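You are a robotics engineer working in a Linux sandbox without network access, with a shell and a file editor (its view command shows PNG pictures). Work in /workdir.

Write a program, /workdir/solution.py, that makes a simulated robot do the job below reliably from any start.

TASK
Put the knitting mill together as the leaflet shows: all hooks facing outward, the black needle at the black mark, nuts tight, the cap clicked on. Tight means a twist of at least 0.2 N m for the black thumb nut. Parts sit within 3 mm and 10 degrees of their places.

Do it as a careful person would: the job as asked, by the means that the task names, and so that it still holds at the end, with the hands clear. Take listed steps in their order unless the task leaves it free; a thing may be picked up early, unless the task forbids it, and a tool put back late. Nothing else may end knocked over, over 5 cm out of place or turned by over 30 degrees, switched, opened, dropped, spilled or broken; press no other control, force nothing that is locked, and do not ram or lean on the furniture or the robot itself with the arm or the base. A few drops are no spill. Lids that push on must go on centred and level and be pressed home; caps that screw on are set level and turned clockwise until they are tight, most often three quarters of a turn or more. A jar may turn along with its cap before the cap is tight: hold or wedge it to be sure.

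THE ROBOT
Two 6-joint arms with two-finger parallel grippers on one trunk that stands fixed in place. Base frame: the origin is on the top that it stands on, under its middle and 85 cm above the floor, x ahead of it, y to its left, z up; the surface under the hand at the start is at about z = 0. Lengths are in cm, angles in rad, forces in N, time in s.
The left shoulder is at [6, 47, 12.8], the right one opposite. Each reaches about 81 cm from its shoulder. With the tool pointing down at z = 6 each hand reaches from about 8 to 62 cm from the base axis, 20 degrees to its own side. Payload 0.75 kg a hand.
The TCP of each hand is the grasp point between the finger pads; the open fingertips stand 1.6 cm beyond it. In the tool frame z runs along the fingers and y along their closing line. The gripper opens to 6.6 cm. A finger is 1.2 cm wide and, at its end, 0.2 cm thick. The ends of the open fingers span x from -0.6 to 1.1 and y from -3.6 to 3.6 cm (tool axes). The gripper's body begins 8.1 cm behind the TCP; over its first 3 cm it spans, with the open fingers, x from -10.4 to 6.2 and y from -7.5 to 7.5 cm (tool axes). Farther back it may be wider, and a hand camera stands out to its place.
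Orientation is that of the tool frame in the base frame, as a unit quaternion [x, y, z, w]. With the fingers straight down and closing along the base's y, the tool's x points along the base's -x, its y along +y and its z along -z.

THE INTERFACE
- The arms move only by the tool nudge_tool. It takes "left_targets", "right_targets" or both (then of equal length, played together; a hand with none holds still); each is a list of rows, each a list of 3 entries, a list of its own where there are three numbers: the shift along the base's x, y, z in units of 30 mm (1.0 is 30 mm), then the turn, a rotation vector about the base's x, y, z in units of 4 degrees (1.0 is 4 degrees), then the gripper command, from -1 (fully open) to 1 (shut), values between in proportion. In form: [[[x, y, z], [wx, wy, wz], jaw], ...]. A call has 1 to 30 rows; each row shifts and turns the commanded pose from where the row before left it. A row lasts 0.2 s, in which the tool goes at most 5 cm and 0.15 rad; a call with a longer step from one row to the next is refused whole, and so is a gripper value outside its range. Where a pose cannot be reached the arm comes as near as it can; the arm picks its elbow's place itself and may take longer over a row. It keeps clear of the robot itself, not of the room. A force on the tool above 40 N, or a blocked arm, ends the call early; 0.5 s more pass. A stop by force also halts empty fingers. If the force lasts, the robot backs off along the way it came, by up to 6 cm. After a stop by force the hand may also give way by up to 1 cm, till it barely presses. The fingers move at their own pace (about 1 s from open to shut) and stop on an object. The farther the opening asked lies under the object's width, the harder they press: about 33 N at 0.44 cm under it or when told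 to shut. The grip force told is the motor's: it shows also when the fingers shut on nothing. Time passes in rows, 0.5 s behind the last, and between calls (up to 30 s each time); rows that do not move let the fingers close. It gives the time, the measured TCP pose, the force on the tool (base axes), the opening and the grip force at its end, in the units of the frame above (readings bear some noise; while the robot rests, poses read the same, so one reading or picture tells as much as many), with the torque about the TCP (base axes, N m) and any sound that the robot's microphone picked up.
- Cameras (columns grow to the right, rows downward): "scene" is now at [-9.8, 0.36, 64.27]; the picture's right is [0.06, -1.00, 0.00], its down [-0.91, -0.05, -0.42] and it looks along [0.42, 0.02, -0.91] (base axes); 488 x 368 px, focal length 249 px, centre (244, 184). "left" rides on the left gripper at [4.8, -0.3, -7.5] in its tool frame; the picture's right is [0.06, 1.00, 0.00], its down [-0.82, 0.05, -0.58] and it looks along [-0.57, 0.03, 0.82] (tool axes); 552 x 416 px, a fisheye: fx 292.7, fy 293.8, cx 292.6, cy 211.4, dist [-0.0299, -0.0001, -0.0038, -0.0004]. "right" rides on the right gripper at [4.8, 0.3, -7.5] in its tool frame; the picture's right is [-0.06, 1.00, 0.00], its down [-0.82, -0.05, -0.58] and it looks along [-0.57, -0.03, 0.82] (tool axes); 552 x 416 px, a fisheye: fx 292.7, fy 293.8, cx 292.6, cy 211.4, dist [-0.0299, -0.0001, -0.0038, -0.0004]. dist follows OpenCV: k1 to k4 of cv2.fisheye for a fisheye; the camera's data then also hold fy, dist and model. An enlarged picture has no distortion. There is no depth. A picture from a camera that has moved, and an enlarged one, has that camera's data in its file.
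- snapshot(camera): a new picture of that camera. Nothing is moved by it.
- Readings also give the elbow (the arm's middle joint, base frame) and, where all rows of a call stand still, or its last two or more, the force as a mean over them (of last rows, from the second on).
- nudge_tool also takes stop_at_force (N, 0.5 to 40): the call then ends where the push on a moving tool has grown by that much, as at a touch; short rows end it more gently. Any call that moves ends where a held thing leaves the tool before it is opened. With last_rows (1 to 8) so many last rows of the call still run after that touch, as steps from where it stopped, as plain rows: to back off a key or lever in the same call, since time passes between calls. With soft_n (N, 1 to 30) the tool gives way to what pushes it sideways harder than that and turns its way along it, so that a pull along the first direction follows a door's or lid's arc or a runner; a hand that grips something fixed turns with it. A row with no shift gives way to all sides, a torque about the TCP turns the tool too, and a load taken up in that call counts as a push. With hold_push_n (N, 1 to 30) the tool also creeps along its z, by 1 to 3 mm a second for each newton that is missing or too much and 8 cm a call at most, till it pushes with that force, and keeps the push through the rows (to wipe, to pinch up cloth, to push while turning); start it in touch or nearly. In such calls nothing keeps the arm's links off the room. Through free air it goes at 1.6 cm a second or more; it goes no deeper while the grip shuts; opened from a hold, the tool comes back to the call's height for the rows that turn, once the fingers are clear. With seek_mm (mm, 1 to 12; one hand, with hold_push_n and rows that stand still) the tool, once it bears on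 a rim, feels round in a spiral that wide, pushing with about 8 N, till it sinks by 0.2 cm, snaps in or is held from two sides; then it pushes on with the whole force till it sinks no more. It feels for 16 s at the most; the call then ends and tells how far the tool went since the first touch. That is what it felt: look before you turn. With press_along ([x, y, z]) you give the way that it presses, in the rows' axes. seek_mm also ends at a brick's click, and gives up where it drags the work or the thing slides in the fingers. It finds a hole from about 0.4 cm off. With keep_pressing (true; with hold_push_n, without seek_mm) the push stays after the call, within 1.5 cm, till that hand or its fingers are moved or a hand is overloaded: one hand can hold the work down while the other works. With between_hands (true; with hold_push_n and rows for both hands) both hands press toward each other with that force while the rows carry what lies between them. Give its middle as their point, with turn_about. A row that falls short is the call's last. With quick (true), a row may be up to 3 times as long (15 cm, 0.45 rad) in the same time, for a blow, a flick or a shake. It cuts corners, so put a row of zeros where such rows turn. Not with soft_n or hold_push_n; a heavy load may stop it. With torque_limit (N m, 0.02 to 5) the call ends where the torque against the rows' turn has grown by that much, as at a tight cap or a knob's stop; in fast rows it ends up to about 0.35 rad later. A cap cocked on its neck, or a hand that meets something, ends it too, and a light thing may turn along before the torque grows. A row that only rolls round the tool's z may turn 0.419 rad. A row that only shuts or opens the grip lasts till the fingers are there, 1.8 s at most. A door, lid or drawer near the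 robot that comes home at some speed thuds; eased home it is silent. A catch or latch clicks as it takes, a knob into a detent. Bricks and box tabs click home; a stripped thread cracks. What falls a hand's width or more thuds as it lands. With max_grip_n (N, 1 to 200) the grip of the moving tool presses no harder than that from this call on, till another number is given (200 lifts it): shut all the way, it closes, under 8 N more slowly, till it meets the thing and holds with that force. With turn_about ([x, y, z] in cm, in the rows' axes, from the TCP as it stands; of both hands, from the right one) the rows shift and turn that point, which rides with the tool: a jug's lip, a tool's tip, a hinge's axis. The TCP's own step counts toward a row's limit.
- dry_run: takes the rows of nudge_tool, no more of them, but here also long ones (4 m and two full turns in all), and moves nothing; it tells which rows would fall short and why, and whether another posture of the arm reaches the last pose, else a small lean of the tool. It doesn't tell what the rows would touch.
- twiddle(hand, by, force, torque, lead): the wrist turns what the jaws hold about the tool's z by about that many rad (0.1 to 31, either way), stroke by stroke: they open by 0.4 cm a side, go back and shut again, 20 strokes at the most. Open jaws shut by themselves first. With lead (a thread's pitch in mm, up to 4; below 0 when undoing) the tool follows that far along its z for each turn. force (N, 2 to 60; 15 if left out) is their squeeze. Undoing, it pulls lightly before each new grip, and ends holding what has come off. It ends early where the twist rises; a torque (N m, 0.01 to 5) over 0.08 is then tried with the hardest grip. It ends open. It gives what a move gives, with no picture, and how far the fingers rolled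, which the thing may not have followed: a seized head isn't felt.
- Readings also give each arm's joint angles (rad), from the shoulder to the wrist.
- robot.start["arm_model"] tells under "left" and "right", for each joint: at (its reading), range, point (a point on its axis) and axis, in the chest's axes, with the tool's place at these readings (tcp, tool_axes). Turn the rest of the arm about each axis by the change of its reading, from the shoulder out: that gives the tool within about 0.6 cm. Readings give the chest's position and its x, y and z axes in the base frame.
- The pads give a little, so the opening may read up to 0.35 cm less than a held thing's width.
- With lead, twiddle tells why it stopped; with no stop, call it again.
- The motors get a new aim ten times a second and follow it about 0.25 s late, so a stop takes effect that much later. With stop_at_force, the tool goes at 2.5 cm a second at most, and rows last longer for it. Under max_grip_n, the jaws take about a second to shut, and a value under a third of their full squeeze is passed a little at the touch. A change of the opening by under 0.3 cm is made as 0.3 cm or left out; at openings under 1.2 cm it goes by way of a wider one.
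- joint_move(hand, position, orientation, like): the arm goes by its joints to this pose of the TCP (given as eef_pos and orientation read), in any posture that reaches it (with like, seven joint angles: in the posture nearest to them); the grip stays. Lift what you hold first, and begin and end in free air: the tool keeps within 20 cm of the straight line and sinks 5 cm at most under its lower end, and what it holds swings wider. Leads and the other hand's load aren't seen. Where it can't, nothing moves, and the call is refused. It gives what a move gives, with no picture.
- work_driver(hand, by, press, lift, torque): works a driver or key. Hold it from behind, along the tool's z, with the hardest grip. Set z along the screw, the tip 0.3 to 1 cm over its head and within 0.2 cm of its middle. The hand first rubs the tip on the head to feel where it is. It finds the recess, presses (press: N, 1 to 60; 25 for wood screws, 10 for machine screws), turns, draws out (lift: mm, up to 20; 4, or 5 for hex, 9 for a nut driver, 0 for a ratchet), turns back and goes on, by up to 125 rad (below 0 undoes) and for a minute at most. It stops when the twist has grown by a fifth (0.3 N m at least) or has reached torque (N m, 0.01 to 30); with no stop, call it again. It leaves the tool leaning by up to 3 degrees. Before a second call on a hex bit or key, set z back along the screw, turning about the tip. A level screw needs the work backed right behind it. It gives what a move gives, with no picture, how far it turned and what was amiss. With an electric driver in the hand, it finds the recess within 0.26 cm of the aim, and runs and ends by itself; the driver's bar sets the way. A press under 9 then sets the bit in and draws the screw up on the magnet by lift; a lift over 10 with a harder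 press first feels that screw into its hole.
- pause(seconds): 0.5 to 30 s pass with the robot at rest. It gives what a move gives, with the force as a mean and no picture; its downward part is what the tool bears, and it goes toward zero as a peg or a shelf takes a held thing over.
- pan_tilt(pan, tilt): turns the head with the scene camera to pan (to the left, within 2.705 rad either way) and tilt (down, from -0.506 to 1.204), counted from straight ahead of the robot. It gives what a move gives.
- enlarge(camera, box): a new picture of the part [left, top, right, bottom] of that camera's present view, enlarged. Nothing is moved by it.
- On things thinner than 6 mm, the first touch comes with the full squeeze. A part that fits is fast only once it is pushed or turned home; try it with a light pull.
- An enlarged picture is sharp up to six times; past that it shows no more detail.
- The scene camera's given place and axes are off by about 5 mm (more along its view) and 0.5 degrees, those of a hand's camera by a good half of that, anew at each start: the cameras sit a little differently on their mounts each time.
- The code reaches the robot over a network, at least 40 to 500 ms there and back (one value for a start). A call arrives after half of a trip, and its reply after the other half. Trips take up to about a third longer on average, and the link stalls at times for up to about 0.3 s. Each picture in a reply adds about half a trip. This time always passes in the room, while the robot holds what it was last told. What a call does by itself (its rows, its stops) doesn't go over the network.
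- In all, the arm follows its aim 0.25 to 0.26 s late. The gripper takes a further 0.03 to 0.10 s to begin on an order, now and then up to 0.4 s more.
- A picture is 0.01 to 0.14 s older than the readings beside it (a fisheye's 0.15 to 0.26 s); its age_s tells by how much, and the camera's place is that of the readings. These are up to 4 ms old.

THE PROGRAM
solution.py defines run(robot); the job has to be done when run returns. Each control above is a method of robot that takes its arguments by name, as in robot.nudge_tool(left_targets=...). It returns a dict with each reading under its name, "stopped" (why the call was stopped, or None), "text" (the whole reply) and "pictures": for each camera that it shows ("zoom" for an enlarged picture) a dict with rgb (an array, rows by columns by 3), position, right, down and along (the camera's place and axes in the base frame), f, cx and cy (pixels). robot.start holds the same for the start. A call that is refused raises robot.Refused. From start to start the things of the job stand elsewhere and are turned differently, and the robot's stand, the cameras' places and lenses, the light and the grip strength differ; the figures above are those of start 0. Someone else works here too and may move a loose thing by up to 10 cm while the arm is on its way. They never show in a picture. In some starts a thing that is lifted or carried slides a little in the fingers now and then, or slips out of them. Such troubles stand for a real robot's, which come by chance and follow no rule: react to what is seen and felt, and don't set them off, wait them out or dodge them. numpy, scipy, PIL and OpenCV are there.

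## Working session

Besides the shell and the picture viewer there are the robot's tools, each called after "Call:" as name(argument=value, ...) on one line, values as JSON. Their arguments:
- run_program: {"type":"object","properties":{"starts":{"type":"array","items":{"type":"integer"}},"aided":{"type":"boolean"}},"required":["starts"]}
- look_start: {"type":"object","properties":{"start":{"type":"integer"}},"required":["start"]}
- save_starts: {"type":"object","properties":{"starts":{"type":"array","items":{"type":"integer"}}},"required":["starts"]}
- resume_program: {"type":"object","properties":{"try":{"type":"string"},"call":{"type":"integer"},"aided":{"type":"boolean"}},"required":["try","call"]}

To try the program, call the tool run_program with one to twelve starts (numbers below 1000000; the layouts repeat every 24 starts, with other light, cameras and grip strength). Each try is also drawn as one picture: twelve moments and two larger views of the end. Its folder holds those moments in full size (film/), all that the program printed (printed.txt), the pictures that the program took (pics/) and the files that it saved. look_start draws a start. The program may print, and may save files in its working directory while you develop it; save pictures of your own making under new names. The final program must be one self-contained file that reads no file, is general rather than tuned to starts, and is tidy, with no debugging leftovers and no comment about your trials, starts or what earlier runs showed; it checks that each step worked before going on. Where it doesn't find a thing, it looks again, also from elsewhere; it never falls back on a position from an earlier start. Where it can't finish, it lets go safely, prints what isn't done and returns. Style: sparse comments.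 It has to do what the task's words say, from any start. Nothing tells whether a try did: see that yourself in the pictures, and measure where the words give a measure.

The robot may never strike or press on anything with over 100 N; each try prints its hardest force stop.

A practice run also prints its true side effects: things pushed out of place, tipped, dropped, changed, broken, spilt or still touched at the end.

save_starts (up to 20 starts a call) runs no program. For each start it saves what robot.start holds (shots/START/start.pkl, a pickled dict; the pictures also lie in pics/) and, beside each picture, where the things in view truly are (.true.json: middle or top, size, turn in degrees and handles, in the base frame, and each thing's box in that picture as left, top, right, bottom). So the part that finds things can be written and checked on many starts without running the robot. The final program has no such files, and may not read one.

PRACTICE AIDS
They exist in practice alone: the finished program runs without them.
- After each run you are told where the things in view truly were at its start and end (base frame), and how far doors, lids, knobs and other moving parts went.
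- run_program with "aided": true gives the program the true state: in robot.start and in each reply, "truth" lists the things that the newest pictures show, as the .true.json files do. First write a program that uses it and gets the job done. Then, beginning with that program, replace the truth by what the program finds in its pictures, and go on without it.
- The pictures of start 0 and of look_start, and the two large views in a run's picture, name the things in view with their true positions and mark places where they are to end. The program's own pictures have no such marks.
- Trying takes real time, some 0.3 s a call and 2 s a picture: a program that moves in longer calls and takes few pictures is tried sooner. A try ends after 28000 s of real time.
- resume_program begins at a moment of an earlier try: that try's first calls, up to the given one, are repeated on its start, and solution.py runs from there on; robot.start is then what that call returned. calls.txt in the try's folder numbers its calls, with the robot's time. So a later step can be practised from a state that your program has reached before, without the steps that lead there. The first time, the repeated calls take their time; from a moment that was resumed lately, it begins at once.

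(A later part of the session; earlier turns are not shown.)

Call:
run_program(starts=[20,22,0,1,2,3,6,10,13,17])

```text
start 20: the program ran to its end; ended at 1544 s after 752 calls; force stops 0; side effects: none; picture: runs/055_start20/film.png
truly, at the start (base frame, cm): yellow gear ring middle [25.5, 34.8, 1.5], turned -19.0 degrees; teal clamp ring middle [24.8, -24.0, 1.4], turned -50.0 degrees; black hook needle middle [11.0, 21.4, 4.5], turned 180.0 degrees; blue hook needle middle [11.0, 17.8, 4.5], turned 180.0 degrees; blue hook needle middle [11.0, 14.2, 4.5], turned 180.0 degrees; blue hook needle middle [11.0, -14.2, 4.5], turned 180.0 degrees; blue hook needle middle [11.0, -17.8, 4.5], turned 180.0 degrees; blue hook needle middle [11.0, -21.4, 4.5], turned 180.0 degrees; blue hook needle middle [11.0, -25.0, 4.5], turned 180.0 degrees; blue hook needle middle [11.0, -28.6, 4.5], turned 180.0 degrees; blue hook needle middle [11.0, -32.2, 4.5], turned 180.0 degrees; blue hook needle middle [11.0, 32.2, 4.5], turned 180.0 degrees; blue hook needle middle [11.0, 28.6, 4.5], turned 180.0 degrees; blue hook needle middle [11.0, 25.0, 4.5], turned 180.0 degrees; white crank wheel middle [10.9, -2.8, 4.2], turned -90.0 degrees; green yarn guide middle [19.6, 14.8, 1.5], turned -74.0 degrees
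truly, at the end (base frame, cm): yellow gear ring middle [23.9, -0.2, 3.0], turned -100.0 degrees; teal clamp ring middle [23.9, -0.2, 4.4], turned -62.0 degrees; black hook needle middle [18.8, -0.1, 8.1], turned 178.0 degrees; blue hook needle middle [26.4, 4.1, 8.1], turned 59.0 degrees; blue hook needle middle [28.3, 2.2, 8.1], turned 29.0 degrees; blue hook needle middle [28.8, -0.4, 8.1], turned -2.0 degrees; blue hook needle middle [28.1, -2.9, 8.1], turned -32.0 degrees; blue hook needle middle [26.2, -4.6, 8.1], turned -62.0 degrees; blue hook needle middle [23.7, -5.3, 8.1], turned -92.0 degrees; blue hook needle middle [21.2, -4.5, 8.1], turned -122.0 degrees; blue hook needle middle [19.4, -2.6, 8.1], turned -152.0 degrees; blue hook needle middle [19.5, 2.5, 8.1], turned 148.0 degrees; blue hook needle middle [21.4, 4.3, 8.1], turned 118.0 degrees; blue hook needle middle [24.0, 4.8, 8.1], turned 88.0 degrees; white crank wheel middle [17.7, -7.1, 5.6], turned -92.0 degrees; green yarn guide middle [29.7, 4.8, 3.8], turned -173.0 degrees
Traceback (most recent call last):
  File "solution.py", line 2007, in run
    try: body(B,robot)
         ~~~~^^^^^^^^^
  File "solution.py", line 2069, in body
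    B.assemble()
    ~~~~~~~~~~^^
  File "solution.py", line 1940, in assemble
    raise Trouble(f"the {seat.part.name} could not be fitted")
<run_path>.Trouble: the green yarn guide could not be fitted

start 22: the program ran to its end; ended at 1624 s after 798 calls; force stops 0; side effects: none; picture: runs/055_start22/film.png
truly, at the start (base frame, cm): yellow gear ring middle [28.4, 32.4, 1.5], turned 177.0 degrees; teal clamp ring middle [24.8, -24.0, 1.4], turned -50.0 degrees; black hook needle middle [11.0, 21.4, 4.5], turned -180.0 degrees; blue hook needle middle [11.0, 17.8, 4.5], turned -180.0 degrees; blue hook needle middle [11.0, 14.2, 4.5], turned -180.0 degrees; blue hook needle middle [11.0, -14.2, 4.5], turned -180.0 degrees; blue hook needle middle [11.0, -17.8, 4.5], turned -180.0 degrees; blue hook needle middle [11.0, -21.4, 4.5], turned -180.0 degrees; blue hook needle middle [11.0, -25.0, 4.5], turned -180.0 degrees; blue hook needle middle [11.0, -28.6, 4.5], turned -180.0 degrees; blue hook needle middle [11.0, -32.2, 4.5], turned -180.0 degrees; blue hook needle middle [11.0, 32.2, 4.5], turned -180.0 degrees; blue hook needle middle [11.0, 28.6, 4.5], turned -180.0 degrees; blue hook needle middle [11.0, 25.0, 4.5], turned -180.0 degrees; white crank wheel middle [10.9, -2.8, 4.2], turned -90.0 degrees; green yarn guide middle [40.5, 20.9, 0.6], turned -162.0 degrees
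truly, at the end (base frame, cm): yellow gear ring middle [23.7, 0.0, 3.0], turned 94.0 degrees; teal clamp ring middle [23.7, 0.0, 4.4], turned -63.0 degrees; black hook needle middle [18.7, 0.2, 8.1], turned 178.0 degrees; blue hook needle middle [26.4, 4.2, 8.1], turned 57.0 degrees; blue hook needle middle [28.1, 2.3, 8.1], turned 27.0 degrees; blue hook needle middle [28.7, -0.3, 8.1], turned -3.0 degrees; blue hook needle middle [27.9, -2.8, 8.1], turned -33.0 degrees; blue hook needle middle [26.0, -4.6, 8.1], turned -63.0 degrees; blue hook needle middle [23.5, -5.1, 8.1], turned -93.0 degrees; blue hook needle middle [21.0, -4.3, 8.1], turned -123.0 degrees; blue hook needle middle [19.2, -2.4, 8.1], turned -152.0 degrees; blue hook needle middle [19.4, 2.7, 8.1], turned 147.0 degrees; blue hook needle middle [21.4, 4.4, 8.1], turned 117.0 degrees; blue hook needle middle [23.9, 5.0, 8.1], turned 87.0 degrees; white crank wheel middle [17.4, -7.0, 5.6], turned -97.0 degrees; green yarn guide middle [30.2, 4.1, 6.6], turned 32.0 degrees

start 0: the program ran to its end; ended at 487 s after 179 calls; force stops 0; side effects: none; picture: runs/055_start0/film.png
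truly, at the start (base frame, cm): yellow gear ring middle [32.4, 31.1, 1.4], turned -71.0 degrees; teal clamp ring middle [24.8, -24.0, 1.4], turned -50.0 degrees; black hook needle middle [11.0, 21.4, 4.5], turned -180.0 degrees; blue hook needle middle [11.0, 17.8, 4.5], turned -180.0 degrees; blue hook needle middle [11.0, 14.2, 4.5], turned -180.0 degrees; blue hook needle middle [11.0, -14.2, 4.5], turned -180.0 degrees; blue hook needle middle [11.0, -17.8, 4.5], turned -180.0 degrees; blue hook needle middle [11.0, -21.4, 4.5], turned -180.0 degrees; blue hook needle middle [11.0, -25.0, 4.5], turned -180.0 degrees; blue hook needle middle [11.0, -28.6, 4.5], turned -180.0 degrees; blue hook needle middle [11.0, -32.2, 4.5], turned -180.0 degrees; blue hook needle middle [11.0, 32.2, 4.5], turned -180.0 degrees; blue hook needle middle [11.0, 28.6, 4.5], turned -180.0 degrees; blue hook needle middle [11.0, 25.0, 4.5], turned -180.0 degrees; white crank wheel middle [10.9, -2.8, 4.2], turned -90.0 degrees; green yarn guide middle [19.4, 24.0, 1.5], turned -78.0 degrees
truly, at the end (base frame, cm): yellow gear ring middle [32.4, 31.1, 1.4], turned -71.0 degrees; teal clamp ring middle [24.8, -24.0, 1.4], turned -50.0 degrees; black hook needle middle [11.1, 21.4, 4.5], turned 180.0 degrees; blue hook needle middle [11.1, 17.8, 4.5], turned 180.0 degrees; blue hook needle middle [11.1, 14.2, 4.5], turned 180.0 degrees; blue hook needle middle [11.0, -14.2, 4.5], turned 180.0 degrees; blue hook needle middle [11.0, -17.8, 4.5], turned 180.0 degrees; blue hook needle middle [11.0, -21.4, 4.5], turned 180.0 degrees; blue hook needle middle [11.0, -25.0, 4.5], turned 180.0 degrees; blue hook needle middle [11.0, -28.6, 4.5], turned 180.0 degrees; blue hook needle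 middle [11.0, -32.2, 4.5], turned 180.0 degrees; blue hook needle middle [11.1, 32.2, 4.5], turned 180.0 degrees; blue hook needle middle [11.1, 28.6, 4.5], turned 180.0 degrees; blue hook needle middle [11.1, 25.0, 4.5], turned 180.0 degrees; white crank wheel middle [10.9, -2.8, 4.2], turned -90.0 degrees; green yarn guide middle [21.7, 11.4, 3.9], turned -161.0 degrees
Traceback (most recent call last):
  File "solution.py", line 2007, in run
    try: body(B,robot)
         ~~~~^^^^^^^^^
  File "solution.py", line 2069, in body
    B.assemble()
    ~~~~~~~~~~^^
  File "solution.py", line 1940, in assemble
    raise Trouble(f"the {seat.part.name} could not be fitted")
<run_path>.Trouble: the green yarn guide could not be fitted

start 1: the program ran to its end; ended at 574 s after 280 calls; force stops 0; side effects: none; picture: runs/055_start1/film.png
truly, at the start (base frame, cm): yellow gear ring middle [29.7, 35.4, 1.3], turned -26.0 degrees; teal clamp ring middle [24.8, -24.0, 1.4], turned -50.0 degrees; black hook needle middle [11.0, 21.4, 4.5], turned -180.0 degrees; blue hook needle middle [11.0, 17.8, 4.5], turned -180.0 degrees; blue hook needle middle [11.0, 14.2, 4.5], turned -180.0 degrees; blue hook needle middle [11.0, -14.2, 4.5], turned -180.0 degrees; blue hook needle middle [11.0, -17.8, 4.5], turned -180.0 degrees; blue hook needle middle [11.0, -21.4, 4.5], turned -180.0 degrees; blue hook needle middle [11.0, -25.0, 4.5], turned -180.0 degrees; blue hook needle middle [11.0, -28.6, 4.5], turned -180.0 degrees; blue hook needle middle [11.0, -32.2, 4.5], turned -180.0 degrees; blue hook needle middle [11.0, 32.2, 4.5], turned -180.0 degrees; blue hook needle middle [11.0, 28.6, 4.5], turned -180.0 degrees; blue hook needle middle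 [11.0, 25.0, 4.5], turned -180.0 degrees; white crank wheel middle [10.9, -2.8, 4.2], turned -90.0 degrees; green yarn guide middle [36.3, 14.9, 1.2], turned -28.0 degrees
truly, at the end (base frame, cm): yellow gear ring middle [29.7, 35.4, 1.3], turned -26.0 degrees; teal clamp ring middle [24.8, -24.0, 1.4], turned -50.0 degrees; black hook needle middle [11.1, 21.4, 4.5], turned 180.0 degrees; blue hook needle middle [11.1, 17.8, 4.5], turned 180.0 degrees; blue hook needle middle [11.1, 14.2, 4.5], turned 180.0 degrees; blue hook needle middle [11.1, -14.2, 4.5], turned 180.0 degrees; blue hook needle middle [11.1, -17.8, 4.5], turned 180.0 degrees; blue hook needle middle [11.1, -21.4, 4.5], turned 180.0 degrees; blue hook needle middle [11.1, -25.0, 4.5], turned 180.0 degrees; blue hook needle middle [11.1, -28.6, 4.5], turned 180.0 degrees; blue hook needle middle [11.1, -32.2, 4.5], turned 180.0 degrees; blue hook needle middle [11.1, 32.2, 4.5], turned 180.0 degrees; blue hook needle middle [11.1, 28.6, 4.5], turned 180.0 degrees; blue hook needle middle [11.1, 25.0, 4.5], turned 180.0 degrees; white crank wheel middle [10.9, -2.8, 4.2], turned -90.0 degrees; green yarn guide middle [30.4, 4.4, 6.6], turned 35.0 degrees

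start 2: the program ran to its end; ended at 339 s after 180 calls; force stops 0; side effects: mill counter is still touched; picture: runs/055_start2/film.png
truly, at the start (base frame, cm): yellow gear ring middle [27.2, 29.3, 1.6], turned 92.0 degrees; teal clamp ring middle [24.8, -24.0, 1.4], turned -50.0 degrees; black hook needle middle [11.0, 21.4, 4.5], turned 180.0 degrees; blue hook needle middle [11.0, 17.8, 4.5], turned 180.0 degrees; blue hook needle middle [11.0, 14.2, 4.5], turned 180.0 degrees; blue hook needle middle [11.0, -14.2, 4.5], turned 180.0 degrees; blue hook needle middle [11.0, -17.8, 4.5], turned 180.0 degrees; blue hook needle middle [11.0, -21.4, 4.5], turned 180.0 degrees; blue hook needle middle [11.0, -25.0, 4.5], turned 180.0 degrees; blue hook needle middle [11.0, -28.6, 4.5], turned 180.0 degrees; blue hook needle middle [11.0, -32.2, 4.5], turned 180.0 degrees; blue hook needle middle [11.0, 32.2, 4.5], turned 180.0 degrees; blue hook needle middle [11.0, 28.6, 4.5], turned 180.0 degrees; blue hook needle middle [11.0, 25.0, 4.5], turned 180.0 degrees; white crank wheel middle [10.9, -2.8, 4.2], turned -90.0 degrees; green yarn guide middle [28.4, 17.2, 1.5], turned 159.0 degrees
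truly, at the end (base frame, cm): yellow gear ring middle [27.2, 29.3, 1.6], turned 92.0 degrees; teal clamp ring middle [24.8, -24.0, 1.4], turned -50.0 degrees; black hook needle middle [11.0, 21.4, 4.5], turned -180.0 degrees; blue hook needle middle [11.0, 17.8, 4.5], turned -180.0 degrees; blue hook needle middle [11.0, 14.2, 4.5], turned -180.0 degrees; blue hook needle middle [11.0, -14.2, 4.5], turned -180.0 degrees; blue hook needle middle [11.0, -17.8, 4.5], turned -180.0 degrees; blue hook needle middle [11.0, -21.4, 4.5], turned -180.0 degrees; blue hook needle middle [11.0, -25.0, 4.5], turned -180.0 degrees; blue hook needle middle [11.0, -28.6, 4.5], turned -180.0 degrees; blue hook needle middle [11.0, -32.2, 4.5], turned -180.0 degrees; blue hook needle middle [11.0, 32.2, 4.5], turned -180.0 degrees; blue hook needle middle [11.0, 28.6, 4.5], turned -180.0 degrees; blue hook needle middle [11.0, 25.0, 4.5], turned -180.0 degrees; white crank wheel middle [10.9, -2.8, 4.2], turned -90.0 degrees; green yarn guide middle [23.8, 13.0, 2.1], turned 99.0 degrees
Traceback (most recent call last):
  File "solution.py", line 2007, in run
    try: body(B,robot)
         ~~~~^^^^^^^^^
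  File "solution.py", line 2069, in body
    B.assemble()
    ~~~~~~~~~~^^
  File "solution.py", line 1940, in assemble
    raise Trouble(f"the {seat.part.name} could not be fitted")
<run_path>.Trouble: the orange row counter could not be fitted

start 3: the program ran to its end; ended at 717 s after 274 calls; force stops 0; side effects: none; picture: runs/055_start3/film.png
truly, at the start (base frame, cm): yellow gear ring middle [23.3, 29.5, 1.6], turned 127.0 degrees; teal clamp ring middle [24.8, -24.0, 1.4], turned -50.0 degrees; black hook needle middle [11.0, 21.4, 4.5], turned 180.0 degrees; blue hook needle middle [11.0, 17.8, 4.5], turned 180.0 degrees; blue hook needle middle [11.0, -14.2, 4.5], turned 180.0 degrees; blue hook needle middle [11.0, -17.8, 4.5], turned 180.0 degrees; blue hook needle middle [11.0, -21.4, 4.5], turned 180.0 degrees; blue hook needle middle [11.0, -25.0, 4.5], turned 180.0 degrees; blue hook needle middle [11.0, -28.6, 4.5], turned 180.0 degrees; blue hook needle middle [11.0, -32.2, 4.5], turned 180.0 degrees; blue hook needle middle [11.0, 32.2, 4.5], turned 180.0 degrees; blue hook needle middle [11.0, 28.6, 4.5], turned 180.0 degrees; blue hook needle middle [11.0, 25.0, 4.5], turned 180.0 degrees; white crank wheel middle [10.9, -2.8, 4.2], turned -90.0 degrees; green yarn guide middle [40.2, 20.8, 0.6], turned 92.0 degrees; orange row counter middle [3.3, 13.5, 1.1], turned -36.0 degrees
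truly, at the end (base frame, cm): yellow gear ring middle [23.4, 29.5, 1.6], turned 127.0 degrees; teal clamp ring middle [24.8, -24.0, 1.4], turned -50.0 degrees; black hook needle middle [11.1, 21.4, 4.5], turned 180.0 degrees; blue hook needle middle [11.1, 17.8, 4.5], turned 180.0 degrees; blue hook needle middle [11.1, 14.2, 4.5], turned 180.0 degrees; blue hook needle middle [11.1, -14.2, 4.5], turned 180.0 degrees; blue hook needle middle [11.1, -17.8, 4.5], turned 180.0 degrees; blue hook needle middle [11.1, -21.4, 4.5], turned 180.0 degrees; blue hook needle middle [11.1, -25.0, 4.5], turned 180.0 degrees; blue hook needle middle [11.1, -28.6, 4.5], turned 180.0 degrees; blue hook needle middle [11.1, -32.2, 4.5], turned 180.0 degrees; blue hook needle middle [11.1, 32.2, 4.5], turned 180.0 degrees; blue hook needle middle [11.1, 28.6, 4.5], turned 180.0 degrees; blue hook needle middle [11.1, 25.0, 4.5], turned 180.0 degrees; white crank wheel middle [10.9, -2.8, 4.2], turned -90.0 degrees; green yarn guide middle [27.4, 4.9, 3.0], turned 82.0 degrees
Traceback (most recent call last):
  File "solution.py", line 2007, in run
    try: body(B,robot)
         ~~~~^^^^^^^^^
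  File "solution.py", line 2069, in body
    B.assemble()
    ~~~~~~~~~~^^
  File "solution.py", line 1940, in assemble
    raise Trouble(f"the {seat.part.name} could not be fitted")
<run_path>.Trouble: the green yarn guide could not be fitted

start 6: the program ran to its end; ended at 771 s after 286 calls; force stops 0; side effects: none; picture: runs/055_start6/film.png
truly, at the start (base frame, cm): yellow gear ring middle [25.3, 36.7, 1.3], turned -172.0 degrees; teal clamp ring middle [24.8, -24.0, 1.4], turned -50.0 degrees; blue hook needle middle [11.0, -17.8, 4.5], turned 180.0 degrees; blue hook needle middle [11.0, -21.4, 4.5], turned 180.0 degrees; blue hook needle middle [11.0, -25.0, 4.5], turned 180.0 degrees; blue hook needle middle [11.0, -28.6, 4.5], turned 180.0 degrees; blue hook needle middle [11.0, -32.2, 4.5], turned 180.0 degrees; blue hook needle middle [11.0, 32.2, 4.5], turned 180.0 degrees; white crank wheel middle [10.9, -2.8, 4.2], turned -90.0 degrees; green yarn guide middle [35.4, 23.9, 1.2], turned -68.0 degrees; orange row counter middle [2.6, 29.2, 1.1], turned 81.0 degrees; black thumb nut middle [11.1, 9.2, 1.7], turned -90.0 degrees; black thumb nut middle [11.1, 4.0, 1.7], turned -90.0 degrees; eyelet press lever middle [39.5, -48.0, 29.9], turned to -0.0 degrees (shut 0.0, open 50.0); eyelet press ram middle [42.0, -48.0, 10.9], slid to 0.0 (shut 0.0, open 2.2); ball of yarn middle [33.0, 58.0, 3.0], turned 90.0 degrees
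truly, at the end (base frame, cm): yellow gear ring middle [25.3, 36.7, 1.3], turned -172.0 degrees; teal clamp ring middle [24.8, -24.0, 1.4], turned -50.0 degrees; black hook needle middle [11.1, 21.4, 4.5], turned 180.0 degrees; blue hook needle middle [11.1, 17.8, 4.5], turned 180.0 degrees; blue hook needle middle [11.1, 14.2, 4.5], turned 180.0 degrees; blue hook needle middle [11.1, -14.2, 4.5], turned 180.0 degrees; blue hook needle middle [11.1, -17.8, 4.5], turned 180.0 degrees; blue hook needle middle [11.1, -21.4, 4.5], turned 180.0 degrees; blue hook needle middle [11.1, -25.0, 4.5], turned 180.0 degrees; blue hook needle middle [11.0, -28.6, 4.5], turned 180.0 degrees; blue hook needle middle [11.0, -32.2, 4.5], turned 180.0 degrees; blue hook needle middle [11.1, 32.2, 4.5], turned 180.0 degrees; blue hook needle middle [11.1, 28.6, 4.5], turned 180.0 degrees; white crank wheel middle [10.9, -2.8, 4.2], turned -90.0 degrees; green yarn guide middle [23.0, 11.9, 3.0], turned 129.0 degrees; orange row counter middle [25.8, 10.0, 3.4], turned 90.0 degrees
truly, parts that move: eyelet press lever turns from 0 (shut) to 50 (open) degrees: -0 at the start, -0 to -0 on the way, -0 at the end; eyelet press ram slides from 0 (shut) to 22 (open) mm: 0 at the start, 0 to 0 on the way, 0 at the end
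Traceback (most recent call last):
  File "solution.py", line 2007, in run
    try: body(B,robot)
         ~~~~^^^^^^^^^
  File "solution.py", line 2069, in body
    B.assemble()
    ~~~~~~~~~~^^
  File "solution.py", line 1940, in assemble
    raise Trouble(f"the {seat.part.name} could not be fitted")
<run_path>.Trouble: the green yarn guide could not be fitted

start 10: the program ran to its end; ended at 908 s after 309 calls; force stops 2, the hardest at 40 N; side effects: none; picture: runs/055_start10/film.png
truly, at the start (base frame, cm): yellow gear ring middle [29.9, 29.2, 1.6], turned 166.0 degrees; teal clamp ring middle [24.8, -24.0, 1.4], turned -50.0 degrees; black hook needle middle [11.0, 21.4, 4.5], turned 180.0 degrees; blue hook needle middle [11.0, 17.8, 4.5], turned 180.0 degrees; blue hook needle middle [11.0, 14.2, 4.5], turned 180.0 degrees; blue hook needle middle [11.0, -17.8, 4.5], turned 180.0 degrees; blue hook needle middle [11.0, -21.4, 4.5], turned 180.0 degrees; blue hook needle middle [11.0, -25.0, 4.5], turned 180.0 degrees; blue hook needle middle [11.0, -28.6, 4.5], turned 180.0 degrees; blue hook needle middle [11.0, -32.2, 4.5], turned 180.0 degrees; blue hook needle middle [11.0, 32.2, 4.5], turned 180.0 degrees; blue hook needle middle [11.0, 28.6, 4.5], turned 180.0 degrees; blue hook needle middle [11.0, 25.0, 4.5], turned 180.0 degrees; white crank wheel middle [10.9, -2.8, 4.2], turned -90.0 degrees; green yarn guide middle [35.3, -7.6, 1.2], turned -14.0 degrees; orange row counter middle [2.1, 19.2, 1.1], turned 119.0 degrees
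truly, at the end (base frame, cm): yellow gear ring middle [29.9, 29.2, 1.6], turned 166.0 degrees; teal clamp ring middle [24.8, -24.0, 1.4], turned -50.0 degrees; black hook needle middle [11.1, 21.4, 4.5], turned -180.0 degrees; blue hook needle middle [11.1, 17.8, 4.5], turned -180.0 degrees; blue hook needle middle [11.1, 14.2, 4.5], turned -180.0 degrees; blue hook needle middle [11.1, -14.2, 4.5], turned -180.0 degrees; blue hook needle middle [11.1, -17.8, 4.5], turned -180.0 degrees; blue hook needle middle [11.1, -21.4, 4.5], turned -180.0 degrees; blue hook needle middle [11.1, -25.0, 4.5], turned -180.0 degrees; blue hook needle middle [11.1, -28.6, 4.5], turned -180.0 degrees; blue hook needle middle [11.1, -32.2, 4.5], turned -180.0 degrees; blue hook needle middle [11.1, 32.2, 4.5], turned -180.0 degrees; blue hook needle middle [11.1, 28.6, 4.5], turned -180.0 degrees; blue hook needle middle [11.1, 25.0, 4.5], turned -180.0 degrees; white crank wheel middle [10.9, -2.8, 4.2], turned -90.0 degrees; green yarn guide middle [30.3, 4.4, 6.6], turned 35.0 degrees

start 13: the program ran to its end; ended at 479 s after 214 calls; force stops 0; side effects: none; picture: runs/055_start13/film.png
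truly, at the start (base frame, cm): yellow gear ring middle [21.2, 31.2, 1.6], turned -9.0 degrees; teal clamp ring middle [24.8, -24.0, 1.4], turned -50.0 degrees; black hook needle middle [11.0, 21.4, 4.5], turned -180.0 degrees; blue hook needle middle [11.0, 17.8, 4.5], turned -180.0 degrees; blue hook needle middle [11.0, -14.2, 4.5], turned -180.0 degrees; blue hook needle middle [11.0, -17.8, 4.5], turned -180.0 degrees; blue hook needle middle [11.0, -21.4, 4.5], turned -180.0 degrees; blue hook needle middle [11.0, -25.0, 4.5], turned -180.0 degrees; blue hook needle middle [11.0, -28.6, 4.5], turned -180.0 degrees; blue hook needle middle [11.0, -32.2, 4.5], turned -180.0 degrees; blue hook needle middle [11.0, 32.2, 4.5], turned -180.0 degrees; blue hook needle middle [11.0, 28.6, 4.5], turned -180.0 degrees; blue hook needle middle [11.0, 25.0, 4.5], turned -180.0 degrees; white crank wheel middle [10.9, -2.8, 4.2], turned -90.0 degrees; green yarn guide middle [36.1, 24.4, 1.1], turned -69.0 degrees; orange row counter middle [3.5, 16.2, 1.1], turned -164.0 degrees
truly, at the end (base frame, cm): yellow gear ring middle [21.2, 31.2, 1.6], turned -10.0 degrees; teal clamp ring middle [24.8, -24.0, 1.4], turned -50.0 degrees; black hook needle middle [11.1, 21.4, 4.5], turned 180.0 degrees; blue hook needle middle [11.1, 17.8, 4.5], turned 180.0 degrees; blue hook needle middle [11.1, 14.2, 4.5], turned 180.0 degrees; blue hook needle middle [11.1, -14.2, 4.5], turned 180.0 degrees; blue hook needle middle [11.1, -17.8, 4.5], turned 180.0 degrees; blue hook needle middle [11.1, -21.4, 4.5], turned 180.0 degrees; blue hook needle middle [11.1, -25.0, 4.5], turned 180.0 degrees; blue hook needle middle [11.1, -28.6, 4.5], turned 180.0 degrees; blue hook needle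 middle [11.1, -32.2, 4.5], turned 180.0 degrees; blue hook needle middle [11.1, 32.2, 4.5], turned 180.0 degrees; blue hook needle middle [11.1, 28.6, 4.5], turned 180.0 degrees; blue hook needle middle [11.1, 25.0, 4.5], turned 180.0 degrees; white crank wheel middle [10.9, -2.8, 4.2], turned -90.0 degrees; green yarn guide middle [30.4, 4.4, 6.6], turned 35.0 degrees

start 17: the program ran to its end; ended at 437 s after 221 calls; force stops 0; side effects: none; picture: runs/055_start17/film.png
truly, at the start (base frame, cm): yellow gear ring middle [23.0, 32.1, 1.6], turned -143.0 degrees; teal clamp ring middle [24.8, -24.0, 1.4], turned -50.0 degrees; black hook needle middle [11.0, 21.4, 4.5], turned 180.0 degrees; blue hook needle middle [11.0, 17.8, 4.5], turned 180.0 degrees; blue hook needle middle [11.0, 14.2, 4.5], turned 180.0 degrees; blue hook needle middle [11.0, -14.2, 4.5], turned 180.0 degrees; blue hook needle middle [11.0, -17.8, 4.5], turned 180.0 degrees; blue hook needle middle [11.0, -21.4, 4.5], turned 180.0 degrees; blue hook needle middle [11.0, -25.0, 4.5], turned 180.0 degrees; blue hook needle middle [11.0, -28.6, 4.5], turned 180.0 degrees; blue hook needle middle [11.0, -32.2, 4.5], turned 180.0 degrees; blue hook needle middle [11.0, 32.2, 4.5], turned 180.0 degrees; blue hook needle middle [11.0, 28.6, 4.5], turned 180.0 degrees; blue hook needle middle [11.0, 25.0, 4.5], turned 180.0 degrees; white crank wheel middle [10.9, -2.8, 4.2], turned -90.0 degrees; green yarn guide middle [22.9, 19.0, 1.5], turned 59.0 degrees
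truly, at the end (base frame, cm): yellow gear ring middle [23.0, 32.1, 1.6], turned -143.0 degrees; teal clamp ring middle [24.8, -24.0, 1.4], turned -50.0 degrees; black hook needle middle [11.1, 21.4, 4.5], turned 180.0 degrees; blue hook needle middle [11.1, 17.8, 4.5], turned 180.0 degrees; blue hook needle middle [11.1, 14.2, 4.5], turned 180.0 degrees; blue hook needle middle [11.1, -14.2, 4.5], turned 180.0 degrees; blue hook needle middle [11.1, -17.8, 4.5], turned 180.0 degrees; blue hook needle middle [11.1, -21.4, 4.5], turned 180.0 degrees; blue hook needle middle [11.1, -25.0, 4.5], turned 180.0 degrees; blue hook needle middle [11.1, -28.6, 4.5], turned 180.0 degrees; blue hook needle middle [11.1, -32.2, 4.5], turned 180.0 degrees; blue hook needle middle [11.1, 32.2, 4.5], turned 180.0 degrees; blue hook needle middle [11.1, 28.6, 4.5], turned 180.0 degrees; blue hook needle middle [11.1, 25.0, 4.5], turned 180.0 degrees; white crank wheel middle [10.9, -2.8, 4.2], turned -90.0 degrees; green yarn guide middle [30.3, 4.3, 6.5], turned 37.0 degrees
```

```bash
cd /workdir; cp tmp/final_053.py solution.py; for s in 20 22; do echo "--- $s"; awk '/^== 18/{p=1} p' runs/055_start$s/log.txt | grep -vE 'review|sink|^   \[|rack|track|lower|mill ' | cut -c1-170 | awk '!(/meets robot/&&prev==$0){print}{prev=$0}' | head -60; done
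```

```text
--- 20
== 18 orange row counter left cost 0.36 t 1119.5 call 634  yaw/lean [(-106, 1), (-91, 0)]
  rival 0.93 against 0.93
  inspect 0.93 0.81 0.96 [ 0.6  1.  -0.5  0.7  0.1  0.1]
  at grasp [-0.   0.4  0.1  0.   0.1 -0. ]
  width 1.89 [-0.5  0.8 -0.4  0.   0.1 -0.1]
  in hand 0.88 0.61 [ 0.1  0.1 -0.2  0.   0.  -0. ] slid 0.88 [ 0.1  0.1 -0.2  0.   0.  -0. ] width 1.89
   landmark 1.85 [0.4 0.2 0. ]
   margin []
  check 0.74 0.58 0.97 [ 0.  -1.6  0.3 -4.8 -1.2 -0. ]
# ck seat 19 call 654
== 19 green yarn guide left cost 6.27 t 1156.8 call 655 staged yaw/lean [(-74, 13), (89, 15)]
  inspect 0.95 0.70 0.99 [ 0.7 -0.3 -1.   0.1  0.3 -0.4]
  at grasp [ 0.8  0.5 -0.1  0.1 -0.1  0.1]
  width 0.77 [ 1.   0.8 -0.3  0.1 -0.1  0. ]
  in hand 0.73 0.69 [-0.5  0.4 -0.   0.3  0.2 -0.1] slid 0.73 [-0.5  0.4 -0.   0.3  0.2 -0.2] width 0.77
# ck seat 19 call 676
== 19 green yarn guide left cost 1.94 t 1222.6 call 676  yaw/lean [(179, 50), (124, 40)]
  inspect 0.97 0.73 0.98 [ 1.1  0.1 -1.2 -2.7  0.3 -0.1]
  at grasp [ 0.  -0.6  0.5 -0.6  0.1 -0.2]
  width 0.88 [-0.3  0.2 -0.2 -0.4  0.3 -0.2]
  in hand 0.54 0.26 [-0.5  0.3 -0.1 -0.1  0.3 -0.3] slid 0.66 [ 0.2 23.9  2.6 16.1 -0.2  0.1] width 0.88
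   landmark 2.25 [-0.4 -0.4  0. ]
   margin [0.04, 0.07, -0.03]
  check 0.09 0.01 0.23 [ 0.1 -0.1  8.5  0.6  0.4  0.2]
!! the green yarn guide is not on its seat t 1270.6 call 699 [[], []]
# ck seat 19 call 699
  spot green yarn guide 0.74 [27.94  6.66  3.17]
green yarn guide [266.9  98.8  34.2  -9.4  98.5 -86.6]
# ck seat 19 call 710
!! no grip is found for the green yarn guide t 1286.0 call 710 [[], []]
# ck seat 19 call 710
  spot green yarn guide 0.73 [27.94  6.67  3.17]
green yarn guide [266.9  98.9  34.2  -9.4  98.5 -86.5]
# ck seat 19 call 716
!! no grip is found for the green yarn guide t 1286.0 call 716 [[], []]
# ck seat 19 call 716
  spot green yarn guide 0.75 [27.93  6.67  3.17]
green yarn guide [266.8  98.9  34.2  -9.4  98.5 -86.5]
# ck seat 19 call 722
!! no grip is found for the green yarn guide t 1286.0 call 722 [[], []]
# ck seat 19 call 722
  spot green yarn guide 0.74 [27.94  6.67  3.16]
green yarn guide [266.9  98.9  34.2  -9.4  98.6 -86.5]
# ck seat 19 call 728
!! no grip is found for the green yarn guide t 1286.0 call 728 [[], []]
# ck seat 19 call 728
  spot green yarn guide 0.75 [27.93  6.67  3.17]
green yarn guide [266.8  98.9  34.3  -9.4  98.5 -86.5]
# ck seat 19 call 734
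!! no grip is found for the green yarn guide t 1286.0 call 734 [[], []]
# ck seat 19 call 734
  spot green yarn guide 0.75 [27.93  6.67  3.17]
green yarn guide [266.8  98.9  34.2  -9.4  98.5 -86.6]
# ck seat 19 call 740
!! no grip is found for the green yarn guide t 1286.0 call 740 [[], []]
# ck seat 19 call 740
  spot green yarn guide 0.74 [27.94  6.67  3.17]
green yarn guide [266.9  98.9  34.2  -9.4  98.5 -86.6]
# ck seat 19 call 746
!! no grip is found for the green yarn guide t 1286.0 call 746 [[], []]
--- 22
== 18 orange row counter left cost 7.82 t 1329.5 call 682 staged yaw/lean [(-85, 15), (-93, 15)]
  rival 0.95 against 0.00
  inspect 0.95 0.68 0.98 [-11.4 -44.4  -0.   -0.5  -0.2 -93.8]
# ck seat 18 call 685
== 18 orange row counter left cost 2.40 t 1379.5 call 686 staged yaw/lean [(-88, 35), (177, 55)]
  rival 0.99 against 0.49
  inspect 0.99 0.80 1.00 [ 16.5 -17.2  -0.4   0.3  -1.1 -90. ]
# ck seat 18 call 688
== 18 orange row counter left cost 2.58 t 1385.5 call 689 staged yaw/lean [(-178, 36), (177, 55)]
  rival 0.95 against 0.86
  inspect 0.95 0.68 0.99 [-24.4  -0.8  -0.2  -4.9 179.2  -1.1]
# ck seat 18 call 691
== 18 orange row counter left cost 2.72 t 1394.3 call 692 staged yaw/lean [(1, 33), (177, 55)]
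  rival 0.99 against 0.89
  inspect 0.99 0.89 1.00 [  25.1    1.9    0.5    4.9 -178.5    0.5]
# ck seat 18 call 695
== 18 orange row counter left cost 2.27 t 1407.4 call 696 staged yaw/lean [(2, 50), (-93, 40)]
  rival 0.84 against 0.84
  inspect 0.84 0.53 0.96 [-4.  -1.2 -1.4 -0.3 -0.1 -0.1]
  at grasp [-0.9 -0.2 -0.4 -0.3 -0.1  0.1]
  width 3.09 [-1.  -0.3 -0.4 -0.5 -0.1  0.2]
  in hand 0.78 0.61 [-0.2  0.5 -1.9  1.8  0.2  0.5] slid 0.78 [-0.2  0.5 -1.9  1.8  0.2  0.5] width 3.09
# ck seat 18 call 719
== 18 orange row counter left cost 0.48 t 1461.5 call 719  yaw/lean [(-3, 0), (-93, 0)]
  rival 0.97 against 0.97
  inspect 0.97 0.95 0.96 [-1.   2.4 -0.3 -0.1 -0.1  0.1]
  at grasp [-0.5 -0.1 -0.   0.2 -0.1  0.3]
  width 1.87 [-0.8  0.1 -0.4  0.2 -0.   0.3]
  in hand 0.72 0.60 [-0.2  0.1 -0.1 -0.3  0.2 -0. ] slid 0.72 [-0.2  0.1 -0.1 -0.3  0.2 -0. ] width 1.87
   landmark 1.99 [ 0.6 -0.2  0. ]
   margin []
  check 0.87 0.84 0.94 [ 0.1  1.2  0.9  0.1 -0.   0.1]
# ck seat 19 call 741
== 19 green yarn guide left cost 3.65 t 1503.4 call 741 staged yaw/lean [(-72, 40), (32, 50)]
  inspect 0.98 0.77 0.99 [-0.4  1.  -1.   0.4 -2.6 -0.3]
  at grasp [ 1.   0.2  1.1 -0.1 -0.   0.1]
  width 0.88 [ 1.2  0.5  0.8 -0.1  0.   0.3]
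  in hand 0.86 0.60 [ 0.4 -0.4  0.2  0.  -0.3 -0.2] slid 0.85 [ 0.4 -0.4  0.2  0.  -0.3 -0.2] width 0.88
   landmark 2.62 [-0.2  0.   0. ]
# ck seat 19 call 765
== 19 green yarn guide left cost 1.73 t 1560.2 call 765  yaw/lean [(-58, 15), (32, 15)]
   margin [0.47, 0.41, 0.44]
  inspect 0.82 0.52 0.93 [-1.2  1.2 -1.9 -0.1  0.  -0.3]
  at grasp [-0.4  0.   0.6 -0.3  0.2  0.3]
  width 0.92 [-0.1  0.2  0.  -0.1 -0.1  0.3]
  in hand 0.77 0.60 [-0.8  0.1 -0.9  0.2  0.4  0.1] slid 0.78 [-0.9  0.1 -1.1  0.2  0.3  0. ] width 0.92
   landmark 2.81 [0.2 0.4 0. ]
   margin [0.41, 0.34, 0.4]
  check 0.81 0.54 0.90 [-0.7 -0.5 -1.9 -0.3  0.5  0.2]
DONE 0 True t 1616.3 calls 796
```

```bash
cd /workdir; for s in 0 1 2 3 6 10 13 17; do echo "--- $s"; grep -E '^(==|!!|DONE)' runs/055_start$s/log.txt | sed -E 's/ t [0-9.]+ call/ c/; s/yaw.lean//; s/green yarn //; s/orange row //' | cut -c1-130 | awk '{k=$0;sub(/ c [0-9]+.*/,"",k)} k!=prev{print}{prev=k}' | head -24; done
```

```text
--- 0
== 19 guide left cost 6.33 c 49 staged  [(-169, 20), (-145, 70)]
== DROP guide [22.5  10.54] 0 0.0 [22.49 10.34  4.62]
!! dropped c 63 [[], []]
== 18 counter left cost 0.87 c 80   [(-113, 0), (0, 0)]
!! the left hand cannot rise high enough c 87 [[], []]
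== 18 counter left cost 0.89 c 112   [(-114, 15), (0, 15)]
== 19 guide left cost 0.76 c 131   [(21, 1), (-145, 0)]
== 19 guide left cost 0.86 c 133   [(26, 18), (-145, 0)]
== 19 guide left cost 0.99 c 135   [(22, 49), (-145, 0)]
!! no grip is found for the guide c 137 [[], []]
== 19 guide left cost 0.82 c 152   [(27, 4), (-145, 0)]
== 19 guide left cost 1.50 c 154   [(23, 13), (-145, 0)]
== 19 guide left cost 1.39 c 156   [(23, 39), (-145, 15)]
!! no grip is found for the guide c 158 [[], []]
== 19 guide left cost 1.13 c 173   [(25, 13), (-145, 12)]
== 19 guide left cost 0.97 c 175   [(27, 34), (-145, 0)]
== 19 guide left cost 1.02 c 177   [(23, 51), (-145, 0)]
--- 1
== 19 guide left cost 4.15 c 49 staged  [(58, 26), (35, 60)]
== 19 guide left cost 8.39 c 51 staged  [(46, 41), (35, 60)]
== DROP guide [26.8  10.22] 0 0.8999999999999999 [26.75 10.32  5.26]
!! dropped c 63 [[], []]
== 18 counter left cost 0.58 c 81   [(-176, 0), (-90, 0)]
== DROP counter (np.float64(8.126930560883181), 20.44201566698225) 0 1.5 [ 8.11 20.43  3.96]
!! dropped c 96 [[], []]
== 18 counter left cost 0.60 c 116   [(-1, 3), (-90, 0)]
== 18 counter left cost 0.76 c 119   [(169, 29), (-90, 0)]
== 19 guide left cost 4.84 c 157 staged  [(-23, 44), (-145, 60)]
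== 19 guide left cost 3.72 c 159   [(-35, 38), (-55, 40)]
!! the left hand cannot reach [30.6  4.7  9.1] c 176 [[], []]
== 19 guide left cost 8.04 c 198 staged  [(-37, 33), (180, 20)]
== 19 guide left cost 3.15 c 218 staged  [(0, 40), (35, 50)]
== 19 guide left cost 0.91 c 241   [(-55, 1), (-145, 0)]
DONE 0 False cs 278
--- 2
== 19 guide left cost 3.75 c 49 staged  [(-112, 39), (35, 50)]
== DROP guide [25.68 11.03] 0 0.0 [25.64 11.03  3.78]
!! dropped c 62 [[], []]
== 18 counter left cost 2.62 c 80   [(19, 45), (-180, 45)]
== DROP counter (np.float64(33.225364475310855), -20) 0 0.3 [ 33.19 -19.92   2.33]
!! dropped c 94 [[], []]
== 18 counter left cost 3.48 c 110   [(-86, 45), (-180, 45)]
!! the counter does not go in c 180 [[], []]
!! the left hand cannot reach [ 33.1 -19.6   6.7] c 180 [[], []]
--- 3
== 19 guide left cost 3.38 c 49 staged  [(-180, 39), (35, 50)]
== DROP guide [22.36  8.78] 0 0.0 [22.38  8.62  4.47]
!! dropped c 62 [[], []]
== 18 counter left cost 0.50 c 82   [(-36, 1), (-90, 0)]
!! the left hand cannot reach [ 33.3 -19.7   6.7] c 89 [[], []]
== 18 counter left cost 0.94 c 113   [(-126, 1), (0, 0)]
== 19 guide left cost 1.99 c 136   [(57, 29), (-145, 0)]
== 19 guide left cost 2.05 c 138   [(56, 48), (-145, 0)]
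!! no grip is found for the guide c 140 [[], []]
== 19 guide left cost 4.94 c 186   [(-109, 51), (125, 40)]
!! the guide is not on its seat c 208 [[], []]
!! no grip is found for the guide c 227 [[], []]
== 19 guide left cost 13.79 c 238 staged  [(-31, 31), (0, 0)]
!! no grip is found for the guide c 240 [[], []]
== 19 guide left cost 12.74 c 255 staged  [(149, 31), (180, 0)]
!! no grip is found for the guide c 258 [[], []]
--- 6
== 19 guide left cost 3.69 c 50 staged  [(22, 40), (35, 50)]
== 19 guide left cost 3.37 c 52   [(20, 42), (125, 40)]
== DROP guide [23.84 11.28] 0 0.0 [23.97 11.24  4.26]
!! dropped c 65 [[], []]
== 18 counter left cost 0.34 c 89   [(-99, 1), (-90, 0)]
== DROP counter (3, 19.736172743782262) 60 0.3 [ 2.99 19.73  4.79]
!! dropped c 101 [[], []]
== 18 counter left cost 5.84 c 120 staged  [(-24, 1), (-90, 0)]
== 18 counter left cost 2.35 c 139 staged  [(0, 40), (-180, 50)]
== 18 counter left cost 5.75 c 141 staged  [(-90, 2), (-90, 0)]
== 18 counter left cost 7.19 c 143 staged  [(-91, 16), (0, 15)]
== 18 counter left cost 2.35 c 145 staged  [(180, 50), (0, 40)]
== 18 counter left cost 0.72 c 164   [(90, 0), (-90, 0)]
== 19 guide left cost 1.25 c 192   [(-33, 15), (-145, 0)]
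== 19 guide left cost 1.81 c 194   [(36, 17), (-55, 40)]
!! the guide was missed c 200 [[], []]
== 19 guide left cost 1.07 c 219   [(-18, 13), (-145, 0)]
== 19 guide left cost 1.45 c 221   [(-137, 50), (-145, 0)]
!! no grip is found for the guide c 223 [[], []]
== 19 guide left cost 1.46 c 243   [(59, 25), (-55, 40)]
!! the guide is not where it was c 245 [[], []]
== 19 guide left cost 1.58 c 264   [(-37, 20), (-145, 12)]
== 19 guide left cost 1.51 c 266   [(-139, 31), (-145, 15)]
!! no grip is found for the guide c 268 [[], []]
--- 10
== 19 guide right cost 5.53 c 48 staged  [(82, 32), (-55, 60)]
== 19 guide right cost 4.10 c 50 staged  [(76, 40), (-55, 50)]
== 19 guide right cost 8.45 c 52 staged  [(-13, 14), (45, 15)]
== DROP guide [22.62 11.26] 0 0.6 [22.53 11.58  5.89]
!! dropped c 64 [[], []]
== 18 counter right cost 6.31 c 80 staged  [(88, 10), (-45, 0)]
== 18 counter left cost 8.00 c 82 staged  [(69, 12), (-45, 30)]
== 18 counter right cost 11.80 c 85 staged  [(-6, 38), (-180, 0)]
== 18 counter left cost 8.50 c 89 staged  [(-92, 7), (90, 30)]
== 18 counter right cost 5.58 c 92 staged  [(179, 15), (45, 30)]
!! the right hand met something on its way down c 108 [[], ['stopped in row 3 (right hand): the force on the tool passed its limit
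== 18 counter right cost 8.32 c 136 staged  [(-7, 27), (-180, 20)]
== 18 counter left cost 1.11 c 147   [(-151, 0), (0, 0)]
!! the left arm was stopped on its way: None c 157 [['left hand out of reach, approached as far as the arm can: row 8 (row 8: the 
== 18 counter right cost 8.48 c 181 staged  [(177, 12), (45, 0)]
== 18 counter right cost 5.76 c 184 staged  [(178, 27), (45, 40)]
== 18 counter left cost 0.41 c 216   [(-61, 0), (-90, 0)]
== 19 guide right cost 1.27 c 235   [(45, 40), (125, 50)]
!! the guide is not on its seat c 259 [[], []]
== 19 guide left cost 1.73 c 273   [(-55, 17), (35, 15)]
DONE 0 False cs 307
--- 13
== 19 guide left cost 2.09 c 48   [(19, 43), (125, 40)]
== DROP guide [23.19  9.56] 0 0.8999999999999999 [23.19  9.59  5.06]
!! dropped c 61 [[], []]
== 18 counter left cost 6.42 c 77 staged  [(-110, 13), (-90, 15)]
== 18 counter left cost 0.47 c 107   [(-163, 0), (-90, 0)]
!! the left hand cannot rise high enough c 115 [[], []]
== 18 counter left cost 0.57 c 147   [(16, 0), (-90, 0)]
== 19 guide left cost 1.97 c 171   [(179, 49), (125, 40)]
DONE 0 False cs 212
--- 17
== 19 guide left cost 4.42 c 49   [(140, 48), (125, 40)]
== DROP guide [22.3  10.24] 0 0.0 [22.43 10.3   3.79]
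!! dropped c 64 [[], []]
== 18 counter left cost 0.46 c 83   [(-167, 1), (-90, 0)]
== DROP counter (3, 20.749444212357666) 60 0.3 [ 2.91 20.71  2.67]
!! dropped c 97 [[], []]
== 18 counter left cost 1.05 c 115   [(-152, 15), (0, 15)]
== 19 guide left cost 4.09 c 179   [(-91, 47), (125, 40)]
DONE 0 False cs 219
```

```bash
cd /workdir; ls; ls src; wc -l src/* solution.py; cat mk.sh final.sh; ls runs | tail -20
```

```text
exp
final.sh
mk.sh
pics
runs
shots
solution.py
src
start0
tmp
tools
a_geom.py
b_vision.py
c_kit.py
d_arm.py
e_find.py
f_bench.py
g_plan.py
h_work.py
   106 src/a_geom.py
   309 src/b_vision.py
   214 src/c_kit.py
   296 src/d_arm.py
   212 src/e_find.py
   258 src/f_bench.py
   129 src/g_plan.py
   445 src/h_work.py
  1884 solution.py
  3853 total
#!/bin/bash
cd /workdir; cat src/*.py exp/log.py "$1" > solution.py; python3 -c "import ast;ast.parse(open('solution.py').read())"
#!/bin/bash
cd /workdir; cat src/*.py | grep -v '  #D$' | cat -s > tmp/final_raw.py
python3 - <<'P'
import re
s=open('/workdir/tmp/final_raw.py').read()
s=re.sub(r'\n\n(?=(def |class |@functools|# -----))', '\n\n\n', s)
s=re.sub(r'(# -{20,}[^\n]*)\n\n\n', r'\1\n\n', s)
s=re.sub(r'(?m)^( {4}(?:return|self\.| {4})[^\n]*)\n\n(?=[A-Z])', r'\1\n\n\n', s)
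open('/workdir/solution.py','w').write(s.rstrip()+'\n')
P
python3 -c "import ast;ast.parse(open('solution.py').read())"; wc -l solution.py; grep -nE 'say\(|keep\(|LAGLOG|checkpoint|#D' solution.py
053_start106
053_start107
053_start20
053_start21
053_start22
053_start23
053_start44
053_start45
053_start46
053_start47
055_start0
055_start1
055_start10
055_start13
055_start17
055_start2
055_start20
055_start22
055_start3
055_start6
```

Call:
save_starts(starts=[0])

```text
shots/0: start.pkl, pics/000_scene.true.json, pics/000_right.true.json, pics/000_left.true.json
```

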